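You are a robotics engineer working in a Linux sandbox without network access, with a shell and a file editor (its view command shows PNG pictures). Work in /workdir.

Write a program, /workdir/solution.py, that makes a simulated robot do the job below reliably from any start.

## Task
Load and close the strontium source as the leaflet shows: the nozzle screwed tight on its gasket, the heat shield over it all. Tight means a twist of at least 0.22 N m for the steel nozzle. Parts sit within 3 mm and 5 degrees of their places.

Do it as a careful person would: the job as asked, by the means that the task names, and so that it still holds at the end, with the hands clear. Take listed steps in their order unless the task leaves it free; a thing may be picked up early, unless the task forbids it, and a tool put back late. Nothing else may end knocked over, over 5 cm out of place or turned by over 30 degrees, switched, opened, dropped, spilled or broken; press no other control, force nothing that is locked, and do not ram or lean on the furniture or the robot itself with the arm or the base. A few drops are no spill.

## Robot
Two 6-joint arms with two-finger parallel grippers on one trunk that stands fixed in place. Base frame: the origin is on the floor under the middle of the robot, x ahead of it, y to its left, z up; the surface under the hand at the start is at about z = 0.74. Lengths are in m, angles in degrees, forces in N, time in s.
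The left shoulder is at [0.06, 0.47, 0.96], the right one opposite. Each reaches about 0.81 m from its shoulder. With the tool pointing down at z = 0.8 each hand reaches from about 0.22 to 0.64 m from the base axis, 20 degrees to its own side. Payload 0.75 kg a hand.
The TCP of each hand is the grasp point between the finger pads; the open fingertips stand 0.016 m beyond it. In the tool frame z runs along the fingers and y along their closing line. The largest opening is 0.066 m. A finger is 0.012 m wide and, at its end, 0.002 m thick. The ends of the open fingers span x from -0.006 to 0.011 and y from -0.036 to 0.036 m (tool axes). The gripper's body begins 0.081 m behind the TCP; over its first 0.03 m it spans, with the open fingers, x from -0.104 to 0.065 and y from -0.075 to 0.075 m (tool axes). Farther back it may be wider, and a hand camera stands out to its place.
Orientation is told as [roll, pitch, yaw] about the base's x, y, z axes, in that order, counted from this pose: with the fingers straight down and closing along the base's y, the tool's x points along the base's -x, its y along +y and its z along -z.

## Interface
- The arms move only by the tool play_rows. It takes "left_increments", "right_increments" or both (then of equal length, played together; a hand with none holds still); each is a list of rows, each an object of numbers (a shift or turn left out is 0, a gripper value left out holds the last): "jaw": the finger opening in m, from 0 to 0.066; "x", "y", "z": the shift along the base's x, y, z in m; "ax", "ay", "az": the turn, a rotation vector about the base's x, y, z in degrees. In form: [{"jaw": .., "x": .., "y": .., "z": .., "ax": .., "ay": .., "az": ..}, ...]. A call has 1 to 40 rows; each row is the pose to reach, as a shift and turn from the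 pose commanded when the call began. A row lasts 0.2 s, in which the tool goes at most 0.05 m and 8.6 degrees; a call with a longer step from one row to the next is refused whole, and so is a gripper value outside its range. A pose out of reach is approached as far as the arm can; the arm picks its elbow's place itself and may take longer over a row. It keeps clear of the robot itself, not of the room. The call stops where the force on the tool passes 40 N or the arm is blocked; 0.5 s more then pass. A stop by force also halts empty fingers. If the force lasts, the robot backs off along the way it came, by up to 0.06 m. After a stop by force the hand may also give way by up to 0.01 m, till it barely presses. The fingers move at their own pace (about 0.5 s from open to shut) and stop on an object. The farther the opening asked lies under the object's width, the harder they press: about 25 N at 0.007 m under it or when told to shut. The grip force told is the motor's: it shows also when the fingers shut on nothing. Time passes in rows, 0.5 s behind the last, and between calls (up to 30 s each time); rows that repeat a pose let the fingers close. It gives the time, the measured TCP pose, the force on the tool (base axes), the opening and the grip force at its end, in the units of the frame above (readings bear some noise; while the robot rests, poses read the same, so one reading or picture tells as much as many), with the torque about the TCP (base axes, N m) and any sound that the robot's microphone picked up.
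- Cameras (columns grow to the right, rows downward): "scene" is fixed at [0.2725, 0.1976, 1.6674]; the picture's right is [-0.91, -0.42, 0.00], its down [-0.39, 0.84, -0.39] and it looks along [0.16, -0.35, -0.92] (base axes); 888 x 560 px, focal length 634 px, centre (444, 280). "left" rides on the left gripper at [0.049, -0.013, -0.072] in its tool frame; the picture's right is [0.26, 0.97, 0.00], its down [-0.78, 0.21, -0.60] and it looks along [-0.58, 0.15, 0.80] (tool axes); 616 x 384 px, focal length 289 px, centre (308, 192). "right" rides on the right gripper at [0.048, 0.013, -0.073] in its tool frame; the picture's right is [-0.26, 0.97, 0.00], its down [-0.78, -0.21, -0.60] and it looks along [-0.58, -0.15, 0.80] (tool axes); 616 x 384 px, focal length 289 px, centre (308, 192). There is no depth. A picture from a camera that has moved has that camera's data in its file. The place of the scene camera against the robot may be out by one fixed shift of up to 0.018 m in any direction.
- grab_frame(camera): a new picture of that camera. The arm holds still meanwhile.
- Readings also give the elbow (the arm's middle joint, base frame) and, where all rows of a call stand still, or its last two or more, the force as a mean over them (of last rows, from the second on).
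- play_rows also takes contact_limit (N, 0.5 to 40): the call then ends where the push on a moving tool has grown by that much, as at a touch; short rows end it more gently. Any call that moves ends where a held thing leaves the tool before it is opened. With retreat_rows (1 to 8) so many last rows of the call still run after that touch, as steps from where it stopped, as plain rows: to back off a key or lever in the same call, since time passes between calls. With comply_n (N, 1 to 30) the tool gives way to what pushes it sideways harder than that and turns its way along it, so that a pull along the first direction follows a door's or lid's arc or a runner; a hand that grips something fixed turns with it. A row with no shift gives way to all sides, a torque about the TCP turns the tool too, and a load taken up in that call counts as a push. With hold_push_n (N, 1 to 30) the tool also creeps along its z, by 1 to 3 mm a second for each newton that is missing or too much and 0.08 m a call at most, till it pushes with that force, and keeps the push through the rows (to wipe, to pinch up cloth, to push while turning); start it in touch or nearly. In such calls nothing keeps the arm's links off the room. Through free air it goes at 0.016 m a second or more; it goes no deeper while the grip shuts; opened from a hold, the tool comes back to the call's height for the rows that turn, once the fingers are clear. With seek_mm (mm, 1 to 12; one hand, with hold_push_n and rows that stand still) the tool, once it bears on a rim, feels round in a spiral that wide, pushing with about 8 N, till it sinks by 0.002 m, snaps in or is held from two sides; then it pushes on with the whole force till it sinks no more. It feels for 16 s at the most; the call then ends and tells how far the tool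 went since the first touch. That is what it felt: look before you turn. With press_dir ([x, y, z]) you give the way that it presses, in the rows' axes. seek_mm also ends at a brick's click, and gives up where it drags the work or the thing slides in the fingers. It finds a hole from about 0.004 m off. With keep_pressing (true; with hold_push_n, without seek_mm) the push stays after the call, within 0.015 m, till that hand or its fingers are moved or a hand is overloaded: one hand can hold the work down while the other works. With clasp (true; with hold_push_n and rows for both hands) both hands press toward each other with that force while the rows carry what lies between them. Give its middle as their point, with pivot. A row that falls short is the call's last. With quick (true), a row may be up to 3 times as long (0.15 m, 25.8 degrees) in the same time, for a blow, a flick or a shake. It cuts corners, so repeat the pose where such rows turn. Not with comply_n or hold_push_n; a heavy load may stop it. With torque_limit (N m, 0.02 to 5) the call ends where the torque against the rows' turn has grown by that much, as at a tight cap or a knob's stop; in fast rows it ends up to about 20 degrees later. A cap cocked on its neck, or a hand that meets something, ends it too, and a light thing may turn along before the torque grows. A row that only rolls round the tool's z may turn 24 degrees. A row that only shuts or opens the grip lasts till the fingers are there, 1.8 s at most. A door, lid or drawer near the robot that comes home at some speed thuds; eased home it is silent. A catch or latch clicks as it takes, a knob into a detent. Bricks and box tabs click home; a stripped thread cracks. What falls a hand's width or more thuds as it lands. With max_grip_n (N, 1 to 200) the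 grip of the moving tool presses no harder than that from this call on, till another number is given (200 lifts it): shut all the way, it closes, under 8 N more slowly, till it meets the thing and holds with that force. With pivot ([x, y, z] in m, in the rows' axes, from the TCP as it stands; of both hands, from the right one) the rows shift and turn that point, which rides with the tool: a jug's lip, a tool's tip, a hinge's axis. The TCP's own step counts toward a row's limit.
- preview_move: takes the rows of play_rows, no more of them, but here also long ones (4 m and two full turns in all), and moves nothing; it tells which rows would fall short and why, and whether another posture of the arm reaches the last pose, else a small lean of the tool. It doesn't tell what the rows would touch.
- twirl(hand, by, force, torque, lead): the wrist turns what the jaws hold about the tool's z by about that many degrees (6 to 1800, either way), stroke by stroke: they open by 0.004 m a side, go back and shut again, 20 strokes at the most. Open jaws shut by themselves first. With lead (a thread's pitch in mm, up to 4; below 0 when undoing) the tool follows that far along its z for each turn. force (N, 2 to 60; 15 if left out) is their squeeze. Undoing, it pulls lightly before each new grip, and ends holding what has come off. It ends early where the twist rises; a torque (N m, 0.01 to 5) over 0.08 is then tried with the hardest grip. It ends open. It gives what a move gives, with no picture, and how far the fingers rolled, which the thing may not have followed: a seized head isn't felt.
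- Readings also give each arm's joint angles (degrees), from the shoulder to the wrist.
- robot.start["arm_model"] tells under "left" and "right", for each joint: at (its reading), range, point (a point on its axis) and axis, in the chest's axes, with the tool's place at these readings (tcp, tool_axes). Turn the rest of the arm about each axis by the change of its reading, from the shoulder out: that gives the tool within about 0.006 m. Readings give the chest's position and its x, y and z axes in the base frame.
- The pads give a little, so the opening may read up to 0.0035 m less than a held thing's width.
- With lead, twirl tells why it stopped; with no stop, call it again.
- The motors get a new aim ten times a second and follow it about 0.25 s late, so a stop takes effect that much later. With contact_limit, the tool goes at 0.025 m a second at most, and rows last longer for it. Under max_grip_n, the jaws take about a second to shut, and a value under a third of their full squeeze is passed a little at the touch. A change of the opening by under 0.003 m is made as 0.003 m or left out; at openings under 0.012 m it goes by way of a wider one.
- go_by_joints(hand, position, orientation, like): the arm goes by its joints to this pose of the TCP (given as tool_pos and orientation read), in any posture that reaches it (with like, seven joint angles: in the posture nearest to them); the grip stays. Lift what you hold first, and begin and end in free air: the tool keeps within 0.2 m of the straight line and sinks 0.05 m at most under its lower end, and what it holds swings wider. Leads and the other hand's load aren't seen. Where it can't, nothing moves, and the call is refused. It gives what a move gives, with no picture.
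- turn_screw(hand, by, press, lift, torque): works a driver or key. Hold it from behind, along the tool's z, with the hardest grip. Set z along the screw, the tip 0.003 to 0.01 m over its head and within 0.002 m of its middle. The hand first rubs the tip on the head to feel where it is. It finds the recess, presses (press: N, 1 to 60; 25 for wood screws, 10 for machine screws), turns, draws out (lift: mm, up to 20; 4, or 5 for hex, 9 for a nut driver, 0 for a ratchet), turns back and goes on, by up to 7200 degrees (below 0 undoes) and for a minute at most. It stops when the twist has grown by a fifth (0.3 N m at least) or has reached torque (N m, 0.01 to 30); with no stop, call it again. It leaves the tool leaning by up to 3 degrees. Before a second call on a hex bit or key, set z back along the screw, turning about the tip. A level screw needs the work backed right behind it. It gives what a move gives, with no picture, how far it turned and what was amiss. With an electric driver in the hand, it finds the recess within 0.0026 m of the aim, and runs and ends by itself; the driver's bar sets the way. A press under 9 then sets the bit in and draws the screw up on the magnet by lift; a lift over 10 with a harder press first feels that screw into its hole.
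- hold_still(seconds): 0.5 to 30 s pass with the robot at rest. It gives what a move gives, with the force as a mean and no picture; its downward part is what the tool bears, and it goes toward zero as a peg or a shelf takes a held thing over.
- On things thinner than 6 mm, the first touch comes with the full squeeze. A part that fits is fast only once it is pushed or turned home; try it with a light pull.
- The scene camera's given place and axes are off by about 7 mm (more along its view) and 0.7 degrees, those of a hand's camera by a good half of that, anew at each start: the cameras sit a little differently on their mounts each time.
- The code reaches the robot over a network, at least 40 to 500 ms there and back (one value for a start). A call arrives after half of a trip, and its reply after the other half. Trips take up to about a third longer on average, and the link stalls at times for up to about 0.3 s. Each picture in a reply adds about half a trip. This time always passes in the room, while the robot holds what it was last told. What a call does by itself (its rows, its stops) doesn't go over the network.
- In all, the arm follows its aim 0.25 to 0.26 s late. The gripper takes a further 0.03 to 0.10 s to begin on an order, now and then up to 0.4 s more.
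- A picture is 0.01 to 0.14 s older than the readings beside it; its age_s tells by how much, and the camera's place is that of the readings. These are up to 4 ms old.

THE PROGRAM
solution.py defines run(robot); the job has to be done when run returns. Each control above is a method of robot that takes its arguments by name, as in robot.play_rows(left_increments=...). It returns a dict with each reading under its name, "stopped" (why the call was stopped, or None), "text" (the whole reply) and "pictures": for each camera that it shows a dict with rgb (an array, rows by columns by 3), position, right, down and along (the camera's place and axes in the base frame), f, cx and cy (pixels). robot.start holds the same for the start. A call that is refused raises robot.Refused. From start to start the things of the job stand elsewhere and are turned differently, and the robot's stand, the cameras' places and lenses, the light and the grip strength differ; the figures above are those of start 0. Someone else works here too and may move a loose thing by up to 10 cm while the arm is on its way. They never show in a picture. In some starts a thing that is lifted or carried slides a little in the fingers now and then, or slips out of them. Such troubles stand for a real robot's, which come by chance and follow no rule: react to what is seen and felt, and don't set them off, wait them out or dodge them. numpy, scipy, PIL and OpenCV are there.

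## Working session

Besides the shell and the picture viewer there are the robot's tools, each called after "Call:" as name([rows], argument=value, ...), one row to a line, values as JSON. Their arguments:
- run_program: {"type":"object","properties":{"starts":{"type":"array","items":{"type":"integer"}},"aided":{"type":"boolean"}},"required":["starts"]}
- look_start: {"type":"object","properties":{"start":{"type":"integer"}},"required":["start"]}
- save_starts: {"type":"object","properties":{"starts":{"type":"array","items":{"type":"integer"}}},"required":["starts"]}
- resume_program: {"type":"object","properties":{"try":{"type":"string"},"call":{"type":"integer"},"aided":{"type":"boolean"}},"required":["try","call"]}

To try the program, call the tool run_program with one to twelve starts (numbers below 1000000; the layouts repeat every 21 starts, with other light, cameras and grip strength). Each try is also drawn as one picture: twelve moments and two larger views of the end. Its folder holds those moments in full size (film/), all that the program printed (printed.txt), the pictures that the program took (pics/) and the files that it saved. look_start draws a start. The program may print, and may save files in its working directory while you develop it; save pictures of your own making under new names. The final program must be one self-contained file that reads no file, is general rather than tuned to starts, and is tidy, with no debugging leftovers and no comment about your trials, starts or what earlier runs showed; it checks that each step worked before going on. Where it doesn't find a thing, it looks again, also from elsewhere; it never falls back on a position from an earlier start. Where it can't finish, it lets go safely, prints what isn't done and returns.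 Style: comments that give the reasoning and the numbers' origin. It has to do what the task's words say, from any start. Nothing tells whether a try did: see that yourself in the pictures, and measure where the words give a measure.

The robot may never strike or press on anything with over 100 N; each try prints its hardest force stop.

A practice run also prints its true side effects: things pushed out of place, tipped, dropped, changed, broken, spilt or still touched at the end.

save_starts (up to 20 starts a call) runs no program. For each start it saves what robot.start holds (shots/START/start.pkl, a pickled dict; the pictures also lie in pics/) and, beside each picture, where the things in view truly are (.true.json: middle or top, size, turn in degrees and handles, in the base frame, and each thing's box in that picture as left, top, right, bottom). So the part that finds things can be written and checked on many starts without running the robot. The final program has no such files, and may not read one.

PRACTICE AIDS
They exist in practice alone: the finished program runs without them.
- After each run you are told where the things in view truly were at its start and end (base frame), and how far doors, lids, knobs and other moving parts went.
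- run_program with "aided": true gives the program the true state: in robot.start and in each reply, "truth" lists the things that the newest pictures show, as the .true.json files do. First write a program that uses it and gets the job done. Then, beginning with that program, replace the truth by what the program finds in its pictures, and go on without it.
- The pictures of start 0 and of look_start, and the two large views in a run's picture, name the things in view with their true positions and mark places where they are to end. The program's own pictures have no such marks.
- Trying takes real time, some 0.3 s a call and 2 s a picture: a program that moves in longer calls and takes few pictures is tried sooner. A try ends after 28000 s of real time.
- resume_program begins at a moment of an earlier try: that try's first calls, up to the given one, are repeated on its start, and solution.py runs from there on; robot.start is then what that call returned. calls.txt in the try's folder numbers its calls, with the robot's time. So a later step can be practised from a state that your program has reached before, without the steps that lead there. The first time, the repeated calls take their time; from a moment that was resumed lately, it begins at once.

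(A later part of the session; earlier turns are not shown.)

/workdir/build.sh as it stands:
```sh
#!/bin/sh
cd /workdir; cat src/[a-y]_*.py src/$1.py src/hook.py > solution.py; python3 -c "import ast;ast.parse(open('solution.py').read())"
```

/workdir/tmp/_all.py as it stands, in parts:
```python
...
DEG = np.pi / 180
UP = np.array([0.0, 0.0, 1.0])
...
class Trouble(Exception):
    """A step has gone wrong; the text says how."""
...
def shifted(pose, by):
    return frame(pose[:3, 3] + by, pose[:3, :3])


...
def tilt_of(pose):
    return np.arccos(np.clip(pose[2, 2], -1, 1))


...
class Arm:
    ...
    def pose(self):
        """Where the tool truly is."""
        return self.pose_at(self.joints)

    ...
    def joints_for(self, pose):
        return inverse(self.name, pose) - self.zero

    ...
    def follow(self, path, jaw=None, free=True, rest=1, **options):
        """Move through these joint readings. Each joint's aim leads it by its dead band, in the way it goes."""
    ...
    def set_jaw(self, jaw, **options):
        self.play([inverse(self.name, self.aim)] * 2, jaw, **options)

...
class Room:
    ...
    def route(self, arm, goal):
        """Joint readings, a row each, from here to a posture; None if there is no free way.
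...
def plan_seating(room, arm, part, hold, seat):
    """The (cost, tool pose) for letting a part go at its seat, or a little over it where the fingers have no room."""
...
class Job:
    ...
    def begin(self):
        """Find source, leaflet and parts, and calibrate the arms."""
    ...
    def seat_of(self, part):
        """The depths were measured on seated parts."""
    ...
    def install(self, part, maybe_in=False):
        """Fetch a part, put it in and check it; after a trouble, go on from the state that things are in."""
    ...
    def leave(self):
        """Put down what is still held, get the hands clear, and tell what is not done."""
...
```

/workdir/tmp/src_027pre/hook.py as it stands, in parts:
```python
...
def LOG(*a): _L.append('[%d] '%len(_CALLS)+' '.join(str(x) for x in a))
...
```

```bash
cd /workdir; cat > tmp/thr.py <<'E'
import sys,glob,re,collections
tot=collections.Counter();bad=collections.Counter()
for f in sorted(glob.glob('/workdir/runs/02[3-9]*/log.txt')+glob.glob('/workdir/runs/03*/log.txt')):
    n=0;part=None;out=[]
    for l in open(f):
        if '] == ' in l: part=l.split('== ')[1].strip().split()[-1]
        if ' over ' in l and ' off ' in l: n+=1
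        m=re.match(r'\[(\d+)\]    off \[(.*)\] depth (\S+) tilt (\S+)',l)
        if m:
            ok=float(m[3])>2 and float(m[4])<12;out.append('%s:%d%s'%(part[:3],n,'' if ok else '!@'+m[1]));n=0
            if '028_start131' not in f: tot[part]+=1;bad[part]+=not ok
    print(f.split('/')[-2],' '.join(out))
print(tot,bad)
E
python3 tmp/thr.py | cut -c1-200
```

```text
023_start101 hea:17 hea:16 cru:20 slu:18 gas:14 noz:24 shi:28
023_start102 hea:10 hea:9 cru:24 slu:28 gas:11 gas:17
023_start103 hea:28 hea:19 cru:15 slu:15 gas:16 noz:9 shi:17
023_start104 hea:17 hea:11 cru:23 slu:16 gas:28 noz:21 shi:10
023_start85 hea:26 hea:12 cru:16
023_start86 hea:12 hea:20 cru:28
023_start87 hea:26 hea:17 cru:23 slu:11 gas:24 noz:18 shi:10
023_start89 hea:11 hea:17 cru:18
023_start90 hea:22 hea:15 cru:14 slu:18 gas:12 noz:21 shi:14
023_start92 hea:14 hea:17 cru:18 slu:28 gas:28 noz:40 shi:23
023_start96 
023_start97 hea:17 hea:15 cru:31 slu:21 gas:19 noz:11 shi:14
024_start201 hea:16 hea:14 cru:19 slu:11 gas:26 noz:18 shi:15
024_start202 hea:12 hea:14 cru:17 slu:9 gas:15 noz:26 shi:42
024_start203 hea:30 hea:13 cru:41 slu:16 gas:14 noz:45 shi:15
024_start204 hea:17 hea:31 cru:14 slu:15 gas:18 noz:18 shi:19
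024_start205 hea:15 hea:26 cru:22 slu:17 gas:26 noz:38 shi:15
024_start206 hea:11 hea:11 cru:19 slu:11 gas:15 noz:20 shi:21
024_start207 hea:17 hea:12 cru:20 slu:14 gas:25 noz:26 shi:28
024_start208 hea:25 hea:18 cru:10 slu:16 gas:28 noz:18 shi:29
024_start209 hea:11 hea:20 cru:17 slu:32 gas:18 noz:17 shi:18
024_start210 hea:28 hea:11 cru:14 slu:18 gas:15 noz:39 shi:12
024_start211 hea:20 hea:34 cru:20 slu:13 gas:8 noz:17 shi:24
024_start212 hea:13 hea:29 cru:22 slu:16 gas:16 noz:34 shi:16
025_start113 hea:17 hea:14 cru:14 slu:60!@270 slu:23 gas:10 noz:48 shi:14
025_start115 hea:20 hea:18 cru:22 slu:17 gas:31 noz:21 shi:9
025_start116 hea:24!@152 hea:23 hea:26 cru:16 slu:22 gas:10 noz:18 shi:19
025_start117 hea:17 hea:17 cru:24 slu:17
025_start118 hea:16 hea:17 cru:17 slu:41 gas:5 noz:13 shi:21
025_start119 hea:21 hea:21 cru:25 slu:19 gas:33 noz:31 shi:14
025_start120 hea:16 hea:16 cru:12 slu:21 gas:22 noz:21 shi:12
025_start121 hea:16 hea:18 cru:16 slu:13 gas:15 noz:40 shi:17
025_start122 hea:13 hea:41 cru:31 slu:39!@287 slu:13
025_start124 hea:15 hea:18 cru:13 slu:16 gas:18 noz:30 shi:22
025_start127 hea:14 hea:17 cru:23 slu:15 gas:13 noz:15 shi:19
026_start119 hea:48 hea:24 cru:22 slu:13 gas:17 noz:25 shi:20
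026_start120 hea:17 hea:20 cru:14 slu:23 gas:24 noz:15 shi:18
026_start127 hea:9 hea:20 cru:11 slu:20 gas:39!@331 gas:3 noz:13
026_start128 hea:13 hea:18 cru:24 slu:25 gas:31 noz:15 shi:26
026_start131 hea:18 hea:18 cru:15 slu:15 gas:19 noz:15 shi:14
026_start132 hea:29 hea:23 cru:14 slu:18 gas:17 noz:14 shi:20
026_start136 hea:29 hea:10 cru:17 slu:11 gas:45!@356 gas:37 noz:26 shi:11
028_start114 hea:11 hea:18 cru:16 slu:16 gas:24 noz:20 shi:24
028_start120 hea:11 hea:25 cru:10 slu:30!@269 slu:32 gas:29 noz:25 shi:15
028_start122 hea:13 hea:27 cru:36 slu:13 gas:16 noz:37 shi:22
028_start127 hea:17 hea:17 cru:20 slu:30 gas:10 noz:13 shi:39
028_start128 hea:10 hea:37 cru:37 slu:16 gas:22 noz:14 shi:15
028_start129 hea:15
028_start130 hea:11 hea:13 cru:49 slu:41 gas:25 noz:10 shi:20
028_start131 hea:12 hea:23 cru:18 slu:40!@357 slu:50!@421 slu:60!@486 slu:35!@528 slu:40!@572 slu:30!@637 slu:34!@675 slu:40!@719 slu:26!@752 slu:30!@789 slu:25!@827 slu:30!@861 slu:36!@901 slu:34!@93
Counter({'heater': 96, 'crucible': 47, 'slug': 47, 'gasket': 45, 'nozzle': 41, 'shield': 40}) Counter({'slug': 3, 'gasket': 2, 'heater': 1, 'crucible': 0, 'nozzle': 0, 'shield': 0})
```

```bash
cd /workdir; grep " over " runs/026_start119/log.txt | head -48 | cut -c1-70 | paste - - | column -t -s$'\t' ; echo; grep " over \| off \[" runs/025_start113/log.txt | awk -F'[][]' '$2>200 && $2<=270' | cut -c1-70 | tr -s ' ' | paste - - - | column -t -s$'\t'
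```

```text
bash: column: command not found
bash: column: command not found
```

```bash
cd /workdir; grep " over " runs/026_start119/log.txt | head -48 | tr -s ' ' | sed 's/over //; s/off //; s/lead //' | paste - - ; echo; grep " over \| off \[" runs/025_start113/log.txt | awk -F'[][]' '$2>200 && $2<=270' | tr -s ' ' | sed 's/over //; s/off //; s/lead //' | paste - - -
```

```text
[61] 7.6 [1.81 0.48] 0.00 [2.7 1.6 3.8]	[62] 6.8 [1.6 0.57] 0.00 [-1.4 -1.4 2.2]
[63] 3.9 [1.33 1.15] -0.17 [-4.4 -2. 2.2]	[64] 4.1 [-1.07 0.93] -0.22 [0.6 0.7 3.4]
[65] 3.9 [-0.6 0.15] -0.23 [-1.2 -0.2 2.3]	[66] 3.8 [-0.45 0.35] -0.27 [1.5 0.8 0.9]
[67] 3.5 [-0.32 0.3 ] -0.25 [0.4 0.7 1.8]	[68] 3.4 [ 0.76 -0.22] -0.29 [-0.5 -0.1 2.1]
[69] 2.5 [1.53 0.37] -0.33 [-9. -5.5 1.2]	[70] 2.3 [0.9 0.33] -0.37 [-2.4 -1.4 2.1]
[71] 2.3 [0.35 0.32] -0.34 [-1.8 -1.3 2.2]	[72] 2.2 [0.22 0.31] -0.37 [-3.5 -3. 1.2]
[73] 2.9 [-1.51 -0.76] -0.40 [-2.6 -1.7 1.7]	[74] 2.5 [-1.16 -0.3 ] -0.44 [0. 0.3 0.6]
[75] 2.0 [0.99 0.28] -0.40 [-3.4 -1.8 0.8]	[76] 2.6 [-0.67 -0.49] -0.41 [4. 1.8 1.9]
[77] 2.3 [-0.84 -0.23] -0.45 [-1. -0.4 0. ]	[78] 1.7 [0.82 0.21] -0.40 [-2.3 -0.1 0.8]
[79] 1.6 [0.8 0.31] -0.42 [-6.8 -2.9 1.1]	[80] 2.2 [-0.92 -0.76] -0.42 [3.8 1.2 1.7]
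[81] 0.3 [-0.37 1.23] -0.48 [-0.1 -0.4 0.9]	[82] 0.7 [0.62 0.38] -0.45 [-2.4 -1.1 0.5]
[83] 1.2 [-1.16 -0.51] -0.50 [5.5 2. 1.9]	[84] 0.2 [ 1.3 -0.1] -0.48 [ 1.5 0.3 -0.8]
[85] 0.4 [ 1.68 -0.76] -0.49 [ 0.4 -0.3 1.5]	[86] 0.7 [-0.57 -0.76] -0.47 [2.7 1.6 0.9]
[87] 0.5 [-0.51 -0.69] -0.47 [2. 0.7 0.3]	[88] 0.0 [1.82 0.1 ] -0.46 [-3.5 -2.5 -1. ]
[89] 0.0 [-0.91 0.49] -0.49 [3.7 1.5 1.5]	[90] -0.4 [1.5 0.48] -0.47 [-4.9 -2.6 -0.2]
[91] 0.2 [ 0.56 -0.11] -0.36 [-1.2 -0.5 2. ]	[92] 0.2 [-0.02 0.18] -0.34 [-3.2 -1.1 1.6]
[93] 0.3 [-0.3 0.19] -0.24 [-6. -4.2 2. ]	[94] 0.0 [-0.14 0.75] -0.28 [-6.7 -3. 0.6]
[95] -0.2 [0.34 0.86] -0.29 [-7.9 -4.9 0.9]	[96] 1.3 [-0.12 -1.61] -0.19 [-2.3 -2.2 1.9]
[97] 0.3 [-0.59 0.18] -0.19 [-3.8 -2.7 1.2]	[98] 0.2 [-0.62 0.16] -0.18 [-3.4 -2.8 0.7]
[99] 0.8 [-0.33 -1.17] -0.24 [-2.2 -1.5 1.8]	[100] -0.1 [ 0.74 -0.58] -0.24 [-3.3 -1.6 1.4]
[101] 0.0 [-0.27 -0.47] -0.13 [-1. -0.6 1.4]	[102] -0.8 [-0.73 0.77] -0.15 [-2. -1.5 1. ]
[103] -0.6 [-0.39 0.04] -0.03 [0.2 0.7 1.8]	[104] -1.7 [ 0.47 -0.09] 0.05 [-4. -2.9 2.9]
[105] -1.7 [0.55 0.02] 0.14 [-3.9 -2.8 2.7]	[106] -1.8 [0.45 0.01] 0.25 [-1. -2.2 3.9]
[107] -2.2 [0.09 0.07] 0.35 [-5.4 -3.3 4.4]	[108] -5.8 [0.76 0.83] 0.09 [-3.4 -3.3 1.8]

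[208] 9.5 [0.96 0.93] 0.00 [-4.5 -3.6 0.2]	[209] 9.2 [0.12 0.54] 0.00 [-2.1 -1.2 1.6]	[210] 7.0 [ 0.83 -0.23] -0.09 [-2.5 -0.9 3. ]
[211] 5.3 [-0.61 0.72] -0.15 [-4.8 -3.9 1.7]	[212] 3.9 [-0.96 0.94] -0.15 [-6.3 -5.7 -0.2]	[213] 3.2 [ 0.93 -0.92] -0.24 [-2. -1.6 1.4]
[214] 2.9 [-0.47 0.51] -0.25 [-1.1 -1.5 1.3]	[215] 2.9 [-0.78 -0.03] -0.29 [-2.8 -2.9 0.7]	[216] 2.4 [0.36 0.8 ] -0.32 [-4.4 -3.9 0.3]
[217] 2.2 [ 1.25 -0.67] -0.26 [-3.8 -2.5 1.7]	[218] 2.3 [-0.05 -0.49] -0.34 [-3.3 -2.3 1.9]	[219] 2.0 [0.23 0.57] -0.32 [-6. -5. -0.2]
[220] 1.8 [0.24 1.21] -0.37 [-3.4 -2.8 1.6]	[221] 2.7 [-1.14 -1.05] -0.34 [-1.7 -2.1 0.4]	[222] 1.7 [ 0.48 -0.08] -0.37 [-0.5 -0.8 1.7]
[223] 1.9 [-1.14 0.2 ] -0.41 [1.2 1.8 2.2]	[224] 1.0 [1.1 0.53] -0.45 [ 0.1 -1.7 0.5]	[225] 1.5 [-0.4 -0.77] -0.45 [-0.4 -1.5 0.3]
[226] 1.1 [ 0.14 -0.58] -0.44 [ 1. -0.7 1.4]	[227] 0.6 [1.11 1.17] -0.44 [-4.4 -4.8 0. ]	[228] 1.1 [-0.88 -0.4 ] -0.48 [-3.7 -3.3 0.9]
[229] 0.9 [0.17 1.25] -0.48 [-0.1 -0.6 1. ]	[230] 0.9 [0.7 0.05] -0.49 [-4.5 -4.6 0.1]	[231] 1.0 [-0.63 -0.78] -0.50 [-5.6 -5.7 -0.3]
[232] 0.8 [-0.47 0.31] -0.48 [-3.5 -2.5 1. ]	[233] 1.1 [ 0.58 -0.3 ] -0.48 [-0.6 0.3 1.5]	[234] 0.7 [-0.56 0.18] -0.51 [-3.9 -3.2 -0.7]
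[235] 0.6 [ 1. -0.37] -0.45 [-0.6 -0.4 -0.3]	[236] 0.5 [-0.1 1.07] -0.48 [-1.1 -0.6 0.6]	[237] 0.8 [-1.41 -1.17] -0.52 [ 0.8 -0.2 0.6]
[238] 0.9 [-0.32 -1.24] -0.53 [-3.1 -1.4 1.5]	[239] 0.8 [-0.25 -0.56] -0.49 [0.8 0.3 2.5]	[240] 0.6 [0.62 0.05] -0.52 [1.2 1.1 2.6]
[241] 0.5 [0.27 0.5 ] -0.50 [-4.1 -3.6 -0.1]	[242] 0.7 [0.51 0.28] -0.50 [-1.3 -0.8 2.4]	[243] 0.9 [-0.2 0.86] -0.51 [-1.7 -0.5 1.7]
[244] 0.7 [-1.25 -0.4 ] -0.47 [3.1 2.9 3.1]	[245] 0.6 [-0.63 0.05] -0.48 [-3.4 -3.8 1.1]	[246] 0.6 [0.21 0.42] -0.45 [6.1 4.9 3.3]
[247] 0.9 [ 0.47 -0.19] -0.49 [ 0.9 -0.6 1.8]	[248] 0.7 [-0.51 0.98] -0.47 [-0.4 -1.9 2.1]	[249] 0.9 [ 0.87 -0.99] -0.54 [-3.9 -3.9 0.3]
[250] 0.6 [-0.15 -0.27] -0.52 [ 0. -1.5 0.1]	[251] 0.6 [-0.6 0.09] -0.40 [4.3 3.5 3.1]	[252] 0.5 [-0.52 0.08] -0.39 [-1. -2.2 0.6]
[253] 0.5 [-0.44 0.15] -0.44 [ 0.4 -1.7 0.4]	[254] 0.6 [-0.28 -0.05] -0.38 [4.1 3.3 4. ]	[255] 0.5 [-0.29 -0.06] -0.26 [-0.1 -0.8 2.4]
[256] 0.6 [ 0.26 -0.07] -0.13 [-1.2 -2.1 2.5]	[257] 0.5 [0.42 0. ] -0.04 [-0.8 -1.5 5. ]	[258] 0.5 [0.32 0. ] -0.05 [-0.8 -1.3 4.3]
[259] 0.4 [ 0.14 -0.17] 0.10 [-0.6 -0.9 4.5]	[260] 0.4 [ 0.04 -0.37] 0.19 [-0.9 -2. 5.7]	[261] 0.4 [-0.13 -0.2 ] 0.19 [-5.1 -5. 3.9]
[262] 0.4 [-0.04 -0.29] 0.33 [-0.4 -0.4 6.9]	[263] 0.3 [-0.2 -0.05] 0.47 [-5.3 -5.3 5.6]	[264] 0.3 [ 0.1 -0.35] 0.60 [-3. -3.2 7.4]
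[265] 0.3 [ 0.07 -0.42] 0.58 [-1.7 -2.1 7.7]	[266] 0.3 [ 0.07 -0.42] 0.58 [-2.4 -2.6 7.6]	[267] 0.3 [0.51 0.01] 0.56 [-4.8 -4. 6.7]
[270] [4.61 2.6 ] depth -0.5 tilt 4.6		
```

```bash
cd /workdir; cat > src/z_cru.py <<'E'


def run(robot):
    job = Job(robot)
    try:
        job.begin()
        job.install(job.crucible)
    except Trouble as trouble:
        print("Giving up: %s." % trouble)
    job.leave()

_pick=Job.pick_up
def _pick_up(self,part,arm,tool,hold):
    if not hasattr(self,'_drops'):
        rng=np.random.default_rng(int(abs(sum(self.robot.start['left_joint angles'])*1000+self.robot.start['pictures']['scene']['position'][0]*1e5)))
        self._drops=[rng.uniform(.15,.6),0]
    _pick(self,part,arm,tool,hold)
    T=[t for c in _CALLS[-3:] for t in c[2].get('truth',[]) if 'crucible' in t['name']]
    LOG('PICKED', 'believed tilt %d'%(tilt_of(arm.pose@hold)/DEG))
    if part.name=='crucible' and self._drops:
        mode=self._drops.pop(0);seat=self.seat_of(part);t=plan_seating(self.room,arm,part,hold,seat)[1]
        path=mode and t is not None and self.room.route(arm,arm.joints_for(shifted(t,(seat.clear+.025-(t@hold)[2,3])*UP)))
        if path:
            k=max(1,int(len(path)*mode));arm.follow(path[:k],rest=0)
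            with suppress(Trouble): arm.follow(path[k:k+4] or path[-1:],jaw=arm.width+.012,rest=0)
        LOG('DROP',part.name,mode,(arm.pose@hold)[:3,3])
        arm.set_jaw(arm.width+0.006)
        raise Trouble('staged drop of the '+part.name)
Job.pick_up=_pick_up
E
./build.sh z_cru; timeout 500 python3 fake.py 1 2>&1 | tail -8; tail -5 /tmp/fake1/log.txt
```

```text
no hand can take the crucible where it seems to be
staged drop of the crucible
Not done: the first heater is not in, the second heater is not in, the slug is not in, the gasket is not in, the nozzle is not in, the shield is not in, the nozzle is not tight.
time 111.8
[65]       anchor right  share 0.12 n 114 [-1.44  0.7  -1.61 -0.83  0.26  0.28]
[65]    inspect score 1.00 share 1.00 [0. 0. 0.] tilt 0.0
[65]      truth c [0.357, 0.182, 0.764] z [0.74, 0.787] tilt 0 yaw 127.0 minus fit [-15.  252.  -53.6]
[65]       route left [0, np.int32(1)] lack 0.0
[66]       route right [0, np.int32(1)] lack 0.0
```

Call:
run_program(starts=[131,140,141,142,143,144,145,146], aided=true)

```text
start 131: the program ran to its end; ended at 313 s after 144 calls; force stops 0; side effects: none; picture: runs/029_start131/film.png
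truly, at the start (base frame, m): cartridge heater middle [0.351, 0.043, 0.763], turned -51.0 degrees; cartridge heater middle [0.547, 0.165, 0.763], turned -56.0 degrees; white crucible middle [0.43, 0.124, 0.764], turned -93.0 degrees; strontium slug middle [0.495, 0.06, 0.771], turned -88.0 degrees; nozzle gasket middle [0.383, -0.229, 0.759], turned -66.0 degrees; heat shield middle [0.329, -0.023, 0.797], turned -177.0 degrees; steel nozzle middle [0.491, -0.23, 0.757], turned -173.0 degrees; gasket peg middle [0.383, -0.229, 0.751], turned -66.0 degrees; loading block middle [0.494, 0.117, 0.751], turned -88.0 degrees; blue patch lead middle [0.371, -0.495, 0.743]; blue plug middle [0.481, -0.462, 0.746], turned -90.0 degrees
truly, at the end (base frame, m): cartridge heater middle [0.351, 0.043, 0.763], turned -51.0 degrees; cartridge heater middle [0.547, 0.165, 0.763], turned -56.0 degrees; white crucible middle [0.475, -0.085, 0.818], turned 46.0 degrees; strontium slug middle [0.495, 0.06, 0.771], turned -88.0 degrees; nozzle gasket middle [0.383, -0.229, 0.759], turned -66.0 degrees; heat shield middle [0.329, -0.023, 0.797], turned -177.0 degrees; steel nozzle middle [0.491, -0.23, 0.757], turned -173.0 degrees; blue patch lead middle [0.371, -0.495, 0.743]; blue plug middle [0.481, -0.528, 0.746], turned -90.0 degrees; blue plug middle [0.481, -0.462, 0.746], turned -90.0 degrees; yellow plug middle [0.481, -0.603, 0.746], turned -90.0 degrees; gasket peg middle [0.383, -0.229, 0.751], turned -66.0 degrees
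staged drop of the crucible
staged drop of the crucible
Not done: the first heater is not in, the second heater is not in, the slug is not in, the gasket is not in, the nozzle is not in, the shield is not in, the nozzle is not tight.

start 140: the program ran to its end; ended at 296 s after 141 calls; force stops 0; side effects: none; picture: runs/029_start140/film.png
truly, at the start (base frame, m): cartridge heater middle [0.418, 0.142, 0.763], turned -97.0 degrees; cartridge heater middle [0.566, -0.098, 0.763], turned 98.0 degrees; white crucible middle [0.359, 0.013, 0.764], turned 141.0 degrees; strontium slug middle [0.498, 0.05, 0.771], turned -115.0 degrees; nozzle gasket middle [0.371, -0.181, 0.759], turned -126.0 degrees; heat shield middle [0.485, -0.25, 0.797], turned 93.0 degrees; steel nozzle middle [0.396, -0.294, 0.757], turned 6.0 degrees; loading block middle [0.522, 0.102, 0.751], turned -115.0 degrees; gasket peg middle [0.371, -0.181, 0.751], turned -126.0 degrees; blue patch lead middle [0.371, -0.495, 0.743]; blue plug middle [0.481, -0.462, 0.746], turned -90.0 degrees
truly, at the end (base frame, m): cartridge heater middle [0.418, 0.142, 0.763], turned -97.0 degrees; cartridge heater middle [0.566, -0.098, 0.763], turned 98.0 degrees; white crucible middle [0.475, -0.085, 0.818], turned 107.0 degrees; strontium slug middle [0.498, 0.05, 0.771], turned -115.0 degrees; nozzle gasket middle [0.371, -0.181, 0.759], turned -126.0 degrees; heat shield middle [0.485, -0.25, 0.797], turned 93.0 degrees; steel nozzle middle [0.396, -0.294, 0.757], turned 6.0 degrees; blue patch lead middle [0.371, -0.495, 0.743]; blue plug middle [0.481, -0.528, 0.746], turned -90.0 degrees; blue plug middle [0.481, -0.462, 0.746], turned -90.0 degrees; yellow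 plug middle [0.481, -0.603, 0.746], turned -90.0 degrees
staged drop of the crucible
staged drop of the crucible
Not done: the first heater is not in, the second heater is not in, the slug is not in, the gasket is not in, the nozzle is not in, the shield is not in, the nozzle is not tight.

start 141: the program ran to its end; ended at 287 s after 155 calls; force stops 0; side effects: none; picture: runs/029_start141/film.png
truly, at the start (base frame, m): cartridge heater middle [0.616, 0.064, 0.763], turned -158.0 degrees; cartridge heater middle [0.57, 0.234, 0.763], turned 23.0 degrees; white crucible middle [0.419, 0.234, 0.764], turned 6.0 degrees; strontium slug middle [0.487, 0.21, 0.771], turned -98.0 degrees; nozzle gasket middle [0.392, -0.037, 0.759], turned -121.0 degrees; heat shield middle [0.537, -0.213, 0.797], turned 134.0 degrees; steel nozzle middle [0.486, -0.099, 0.757], turned -9.0 degrees; gasket peg middle [0.392, -0.037, 0.751], turned -121.0 degrees; blue patch lead middle [0.371, -0.345, 0.743]; blue plug middle [0.481, -0.312, 0.746], turned -90.0 degrees; blue plug middle [0.481, -0.378, 0.746], turned -90.0 degrees; loading block middle [0.496, 0.267, 0.751], turned -98.0 degrees; yellow plug middle [0.481, -0.453, 0.746], turned -90.0 degrees
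truly, at the end (base frame, m): cartridge heater middle [0.616, 0.064, 0.763], turned -158.0 degrees; cartridge heater middle [0.57, 0.234, 0.763], turned 23.0 degrees; white crucible middle [0.475, 0.065, 0.818], turned 14.0 degrees; strontium slug middle [0.487, 0.21, 0.771], turned -98.0 degrees; nozzle gasket middle [0.392, -0.037, 0.759], turned -121.0 degrees; heat shield middle [0.537, -0.213, 0.797], turned 134.0 degrees; steel nozzle middle [0.486, -0.099, 0.757], turned -9.0 degrees; blue patch lead middle [0.371, -0.345, 0.743]; yellow plug middle [0.481, -0.453, 0.746], turned -90.0 degrees; blue plug middle [0.481, -0.378, 0.746], turned -90.0 degrees; blue plug middle [0.481, -0.312, 0.746], turned -90.0 degrees
staged drop of the crucible
staged drop of the crucible
Not done: the first heater is not in, the second heater is not in, the slug is not in, the gasket is not in, the nozzle is not in, the shield is not in, the nozzle is not tight.

start 142: the program ran to its end; ended at 516 s after 219 calls; force stops 0; side effects: src crucible is still touched; picture: runs/029_start142/film.png
truly, at the start (base frame, m): cartridge heater middle [0.361, 0.184, 0.763], turned 131.0 degrees; cartridge heater middle [0.603, 0.196, 0.763], turned 37.0 degrees; white crucible middle [0.576, 0.141, 0.764], turned 131.0 degrees; strontium slug middle [0.521, 0.221, 0.771], turned -78.0 degrees; nozzle gasket middle [0.466, -0.121, 0.759], turned -61.0 degrees; heat shield middle [0.558, -0.091, 0.797], turned -7.0 degrees; steel nozzle middle [0.318, 0.027, 0.757], turned -102.0 degrees; gasket peg middle [0.466, -0.121, 0.751], turned -61.0 degrees; blue patch lead middle [0.371, -0.345, 0.743]; loading block middle [0.509, 0.276, 0.751],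 turned -78.0 degrees; blue plug middle [0.481, -0.378, 0.746], turned -90.0 degrees
truly, at the end (base frame, m): cartridge heater middle [0.361, 0.184, 0.763], turned 131.0 degrees; cartridge heater middle [0.605, 0.223, 0.746], turned -1.0 degrees; white crucible middle [0.542, -0.043, 0.798], turned 112.0 degrees; strontium slug middle [0.521, 0.221, 0.771], turned -78.0 degrees; nozzle gasket middle [0.466, -0.121, 0.759], turned -61.0 degrees; heat shield middle [0.339, -0.151, 0.797], turned -59.0 degrees; steel nozzle middle [0.318, 0.027, 0.757], turned -102.0 degrees; gasket peg middle [0.466, -0.121, 0.751], turned -61.0 degrees; source leaflet middle [0.79, 0.083, 0.873], turned -97.0 degrees; loading block middle [0.509, 0.276, 0.751], turned -78.0 degrees
staged drop of the crucible
staged drop of the crucible
the left arm did not finish a move: stopped in row 1 (left hand): the held thing left the tool; the commanded pose is now the measured one
there is no place to put the crucible down
there is no place to put the crucible down
there is no place to put the crucible down
there is no place to put the crucible down
there is no place to put the crucible down
Giving up: the crucible could not be put in.
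Not done: the first heater is not in, the second heater is not in, the crucible is not in, the slug is not in, the gasket is not in, the nozzle is not in, the shield is not in, the nozzle is not tight.

start 143: the program ran to its end; ended at 414 s after 164 calls; force stops 0; side effects: none; picture: runs/029_start143/film.png
truly, at the start (base frame, m): cartridge heater middle [0.502, 0.144, 0.763], turned -57.0 degrees; cartridge heater middle [0.418, -0.16, 0.763], turned 66.0 degrees; white crucible middle [0.493, 0.19, 0.764], turned 54.0 degrees; strontium slug middle [0.432, 0.125, 0.771], turned -88.0 degrees; nozzle gasket middle [0.314, -0.075, 0.759], turned -61.0 degrees; heat shield middle [0.615, 0.04, 0.797], turned -33.0 degrees; steel nozzle middle [0.326, -0.217, 0.757], turned 33.0 degrees; loading block middle [0.43, 0.182, 0.751], turned -88.0 degrees; gasket peg middle [0.314, -0.075, 0.751], turned -61.0 degrees; blue plug middle [0.481, -0.412, 0.746], turned -90.0 degrees; blue patch lead middle [0.371, -0.445, 0.743]
truly, at the end (base frame, m): cartridge heater middle [0.53, 0.17, 0.746], turned -47.0 degrees; cartridge heater middle [0.418, -0.16, 0.763], turned 66.0 degrees; white crucible middle [0.475, -0.035, 0.818], turned 120.0 degrees; strontium slug middle [0.429, 0.128, 0.771], turned -89.0 degrees; nozzle gasket middle [0.314, -0.075, 0.759], turned -61.0 degrees; heat shield middle [0.615, 0.04, 0.797], turned -33.0 degrees; steel nozzle middle [0.326, -0.217, 0.757], turned 33.0 degrees; blue patch lead middle [0.371, -0.445, 0.743]; blue plug middle [0.481, -0.478, 0.746], turned -90.0 degrees; yellow plug middle [0.481, -0.553, 0.746], turned -90.0 degrees; blue plug middle [0.481, -0.412, 0.746], turned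 -90.0 degrees
staged drop of the crucible
staged drop of the crucible
the fingers do not get round the crucible
Not done: the first heater is not in, the second heater is not in, the slug is not in, the gasket is not in, the nozzle is not in, the shield is not in, the nozzle is not tight.

start 144: the program ran to its end; ended at 558 s after 202 calls; force stops 0; side effects: none; picture: runs/029_start144/film.png
truly, at the start (base frame, m): cartridge heater middle [0.418, 0.08, 0.763], turned 19.0 degrees; cartridge heater middle [0.4, 0.148, 0.763], turned 109.0 degrees; white crucible middle [0.645, 0.148, 0.764], turned -156.0 degrees; strontium slug middle [0.496, 0.277, 0.771], turned -124.0 degrees; nozzle gasket middle [0.554, -0.034, 0.759], turned -67.0 degrees; heat shield middle [0.465, -0.143, 0.797], turned 154.0 degrees; steel nozzle middle [0.341, 0.088, 0.757], turned -87.0 degrees; loading block middle [0.528, 0.325, 0.751], turned -124.0 degrees; gasket peg middle [0.554, -0.034, 0.751], turned -67.0 degrees; blue patch lead middle [0.421, -0.295, 0.743]; blue plug middle [0.531, -0.262, 0.746], turned -90.0 degrees; blue plug middle [0.531, -0.328, 0.746], turned -90.0 degrees
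truly, at the end (base frame, m): 
staged drop of the crucible
staged drop of the crucible
the crucible is not to be found
Not done: the first heater is not in, the second heater is not in, the slug is not in, the gasket is not in, the nozzle is not in, the shield is not in, the nozzle is not tight.

start 145: the program ran to its end; ended at 263 s after 126 calls; force stops 0; side effects: none; picture: runs/029_start145/film.png
truly, at the start (base frame, m): cartridge heater middle [0.527, 0.08, 0.763], turned -72.0 degrees; cartridge heater middle [0.549, 0.038, 0.763], turned 158.0 degrees; white crucible middle [0.312, -0.182, 0.764], turned 27.0 degrees; strontium slug middle [0.386, 0.107, 0.771], turned -81.0 degrees; nozzle gasket middle [0.445, -0.183, 0.759], turned -66.0 degrees; heat shield middle [0.34, -0.009, 0.797], turned -26.0 degrees; steel nozzle middle [0.542, -0.173, 0.757], turned 83.0 degrees; blue plug middle [0.481, -0.412, 0.746], turned -90.0 degrees; loading block middle [0.377, 0.163, 0.751], turned -81.0 degrees; blue patch lead middle [0.371, -0.445, 0.743]; blue plug middle [0.481, -0.478, 0.746], turned -90.0 degrees; gasket peg middle [0.445, -0.183, 0.751], turned -66.0 degrees; yellow plug middle [0.481, -0.553, 0.746], turned -90.0 degrees; lock chassis middle [0.628, -0.655, 0.79], turned -90.0 degrees
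truly, at the end (base frame, m): cartridge heater middle [0.527, 0.08, 0.763], turned -72.0 degrees; cartridge heater middle [0.549, 0.038, 0.763], turned 158.0 degrees; white crucible middle [0.475, -0.035, 0.818], turned -7.0 degrees; strontium slug middle [0.386, 0.107, 0.771], turned -81.0 degrees; nozzle gasket middle [0.445, -0.183, 0.759], turned -66.0 degrees; heat shield middle [0.34, -0.009, 0.797], turned -26.0 degrees; steel nozzle middle [0.542, -0.173, 0.757], turned 83.0 degrees; blue patch lead middle [0.371, -0.445, 0.743]; blue plug middle [0.481, -0.478, 0.746], turned -90.0 degrees; yellow plug middle [0.481, -0.553, 0.746], turned -90.0 degrees; blue plug middle [0.481, -0.412, 0.746], turned -90.0 degrees
staged drop of the crucible
staged drop of the crucible
Not done: the first heater is not in, the second heater is not in, the slug is not in, the gasket is not in, the nozzle is not in, the shield is not in, the nozzle is not tight.

start 146: the program ran to its end; ended at 287 s after 136 calls; force stops 0; side effects: none; picture: runs/029_start146/film.png
truly, at the start (base frame, m): cartridge heater middle [0.452, -0.038, 0.763], turned -140.0 degrees; cartridge heater middle [0.451, 0.157, 0.763], turned -29.0 degrees; white crucible middle [0.621, 0.167, 0.764], turned 147.0 degrees; strontium slug middle [0.409, 0.218, 0.771], turned -107.0 degrees; nozzle gasket middle [0.316, 0.002, 0.759], turned -99.0 degrees; heat shield middle [0.57, -0.045, 0.797], turned -175.0 degrees; steel nozzle middle [0.382, -0.154, 0.757], turned 101.0 degrees; gasket peg middle [0.316, 0.002, 0.751], turned -99.0 degrees; blue patch lead middle [0.371, -0.345, 0.743]; blue plug middle [0.481, -0.312, 0.746], turned -90.0 degrees; loading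 block middle [0.426, 0.273, 0.751], turned -107.0 degrees; blue plug middle [0.481, -0.378, 0.746], turned -90.0 degrees; yellow plug middle [0.481, -0.453, 0.746], turned -90.0 degrees
truly, at the end (base frame, m): cartridge heater middle [0.452, -0.038, 0.763], turned -140.0 degrees; cartridge heater middle [0.451, 0.157, 0.763], turned -29.0 degrees; white crucible middle [0.475, 0.065, 0.818], turned 140.0 degrees; strontium slug middle [0.409, 0.218, 0.771], turned -107.0 degrees; nozzle gasket middle [0.316, 0.002, 0.759], turned -99.0 degrees; heat shield middle [0.57, -0.045, 0.797], turned -175.0 degrees; steel nozzle middle [0.382, -0.154, 0.757], turned 101.0 degrees; blue patch lead middle [0.371, -0.345, 0.743]; yellow plug middle [0.481, -0.453, 0.746], turned -90.0 degrees; blue plug middle [0.481, -0.378, 0.746], turned -90.0 degrees; loading block middle [0.426, 0.273, 0.751], turned -107.0 degrees; blue plug middle [0.481, -0.312, 0.746], turned -90.0 degrees
staged drop of the crucible
staged drop of the crucible
Not done: the first heater is not in, the second heater is not in, the slug is not in, the gasket is not in, the nozzle is not in, the shield is not in, the nozzle is not tight.
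```

```bash
cd /workdir; for s in 131 140 141 142 143 144 145 146; do echo "#### $s"; grep "mouth\|DROP\|TROUBLE\|put down\|in the way\|gripped" runs/029_start$s/log.txt | cut -c1-130; grep "truth c" runs/029_start$s/log.txt | tail -1 | cut -c1-130; done
```

```text
#### 131
[42]    mouth [0. 0. 1.]
[47]    gripped 0.0173 13.3
[51] DROP crucible 0.3032867458348465 [0.4359 0.0198 0.8232]
[52] TROUBLE staged drop of the crucible
[65]    mouth [-0.8599  0.5104  0.0009]
[71]    gripped 0.0173 13.1
[73] DROP crucible 0 [0.4251 0.0657 0.7892]
[74] TROUBLE staged drop of the crucible
[91]    mouth [-0.8594  0.5112  0.0018]
[97]    gripped 0.0168 13.0
[142]      truth c [0.475, -0.085, 0.818] z [0.794, 0.841] tilt 0 yaw 46.0 minus fit [-2.3  1.9  0.9]
#### 140
[42]    mouth [0. 0. 1.]
[47]    gripped 0.017 13.7
[51] DROP crucible 0.3310890949898306 [ 0.4095 -0.0421  0.8373]
[52] TROUBLE staged drop of the crucible
[65]    mouth [-0.0026 -0.0036  1.    ]
[70]    gripped 0.017 14.4
[72] DROP crucible 0 [ 0.3454 -0.0012  0.7793]
[73] TROUBLE staged drop of the crucible
[87]    mouth [ 0.001  -0.0027  1.    ]
[94]    gripped 0.017 14.5
[139]      truth c [0.475, -0.085, 0.818] z [0.794, 0.841] tilt 0 yaw 107.0 minus fit [5.7 1.  1.3]
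#### 141
[42]    mouth [0. 0. 1.]
[47]    gripped 0.017 13.3
[51] DROP crucible 0.4586534373458675 [0.4278 0.1047 0.9261]
[52] TROUBLE staged drop of the crucible
[65]    mouth [-0.0001  0.0041  1.    ]
[70]    gripped 0.0172 12.6
[72] DROP crucible 0 [0.4252 0.1472 0.7776]
[73] TROUBLE staged drop of the crucible
[87]    mouth [-0.0015 -0.0005  1.    ]
[92]    gripped 0.0172 13.4
[153]      truth c [0.475, 0.065, 0.818] z [0.794, 0.841] tilt 0 yaw 14.0 minus fit [ 6.8 -0.8  1.5]
#### 142
[42]    mouth [0. 0. 1.]
[49]    gripped 0.0172 13.0
[53] DROP crucible 0.5962547179872697 [0.4815 0.0581 0.8527]
[54] TROUBLE staged drop of the crucible
[67]    mouth [ 0.8196  0.5729 -0.0008]
[72]    gripped 0.0168 12.4
[74] DROP crucible 0 [0.6069 0.1348 0.783 ]
[75] TROUBLE staged drop of the crucible
[92]    mouth [ 0.8236  0.5672 -0.0022]
[92]    in the way second heater
[102]    mouth [ 0.8241  0.5665 -0.0029]
[108]    gripped 0.0156 14.9
[155] TROUBLE the left arm did not finish a move: stopped in row 1 (left hand): the held thing left the tool; the commanded pose i
[175]    mouth [ 0.8411  0.5409 -0.0056]
[175]    in the way shield
[183]    gripped 0.0273 32.9
[185]    put down [ 0.341  -0.1579  0.74  ] tilt 0
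[201]    mouth [ 0.8335  0.5525 -0.0012]
[207]    gripped 0.0172 12.0
[209] TROUBLE there is no place to put the crucible down
[211] TROUBLE there is no place to put the crucible down
[213] TROUBLE there is no place to put the crucible down
[215] TROUBLE there is no place to put the crucible down
[217] TROUBLE there is no place to put the crucible down
[204]      truth c [0.543, -0.038, 0.749] z [0.739, 0.759] tilt 90 yaw 124.0 minus fit [-4.5  7.6  0.9]
#### 143
[42]    mouth [0. 0. 1.]
[47]    gripped 0.017 12.5
[51] DROP crucible 0.4180145961514874 [0.4889 0.0651 0.8482]
[52] TROUBLE staged drop of the crucible
[65]    mouth [-0.6931 -0.7208  0.0003]
[72]    gripped 0.017 12.9
[74] DROP crucible 0 [0.5035 0.133  0.7839]
[75] TROUBLE staged drop of the crucible
[92]    mouth [-0.6792 -0.7339  0.001 ]
[99] TROUBLE the fingers do not get round the crucible
[115]    mouth [-0.6905 -0.7233  0.0024]
[123]    gripped 0.017 12.6
[162]      truth c [0.475, -0.035, 0.818] z [0.794, 0.841] tilt 0 yaw 120.0 minus fit [2.  3.9 0.8]
#### 144
[42]    mouth [0. 0. 1.]
[47]    gripped 0.0172 12.7
[51] DROP crucible 0.22391627327842362 [0.5385 0.1192 0.8588]
[52] TROUBLE staged drop of the crucible
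[65]    mouth [0.0027 0.0037 1.    ]
[70]    gripped 0.0168 13.2
[72] DROP crucible 0 [0.6018 0.1401 0.7772]
[73] TROUBLE staged drop of the crucible
[95]    mouth None
[124] TROUBLE the crucible is not to be found
[136]    mouth [-0.9566  0.0417  0.2883]
[148]    gripped 0.0172 15.9
[150]    put down [0.4189 0.2092 0.753 ] tilt 90
[166]    mouth [ 0.8666 -0.4989  0.0109]
[172]    gripped 0.0172 13.2
[193]      truth c [0.525, 0.115, 0.846] z [0.823, 0.87] tilt 179 yaw -13.0 minus fit [ 8.9  0.1 -0.2]
#### 145
[42]    mouth [0. 0. 1.]
[47]    gripped 0.0171 14.2
[51] DROP crucible 0.4182466761493415 [ 0.4331 -0.074   0.8659]
[52] TROUBLE staged drop of the crucible
[65]    mouth [-0.0038 -0.0017  1.    ]
[70]    gripped 0.0171 13.9
[72] DROP crucible 0 [ 0.3974 -0.108   0.7785]
[73] TROUBLE staged drop of the crucible
[87]    mouth [0.0015 0.002  1.    ]
[93]    gripped 0.0171 14.1
[124]      truth c [0.475, -0.035, 0.818] z [0.794, 0.841] tilt 0 yaw -7.0 minus fit [-0.4  3.9  1.3]
#### 146
[42]    mouth [0. 0. 1.]
[47]    gripped 0.0172 16.5
[51] DROP crucible 0.4547747669618136 [0.4998 0.0743 0.8488]
[52] TROUBLE staged drop of the crucible
[65]    mouth [-0.0007  0.0038  1.    ]
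[71]    gripped 0.0172 15.4
[73] DROP crucible 0 [0.5809 0.1468 0.7798]
[74] TROUBLE staged drop of the crucible
[88]    mouth [-0.0037 -0.0007  1.    ]
[93]    gripped 0.0172 16.2
[134]      truth c [0.475, 0.065, 0.818] z [0.794, 0.841] tilt 0 yaw 140.0 minus fit [-3.8  7.8  0.8]
```

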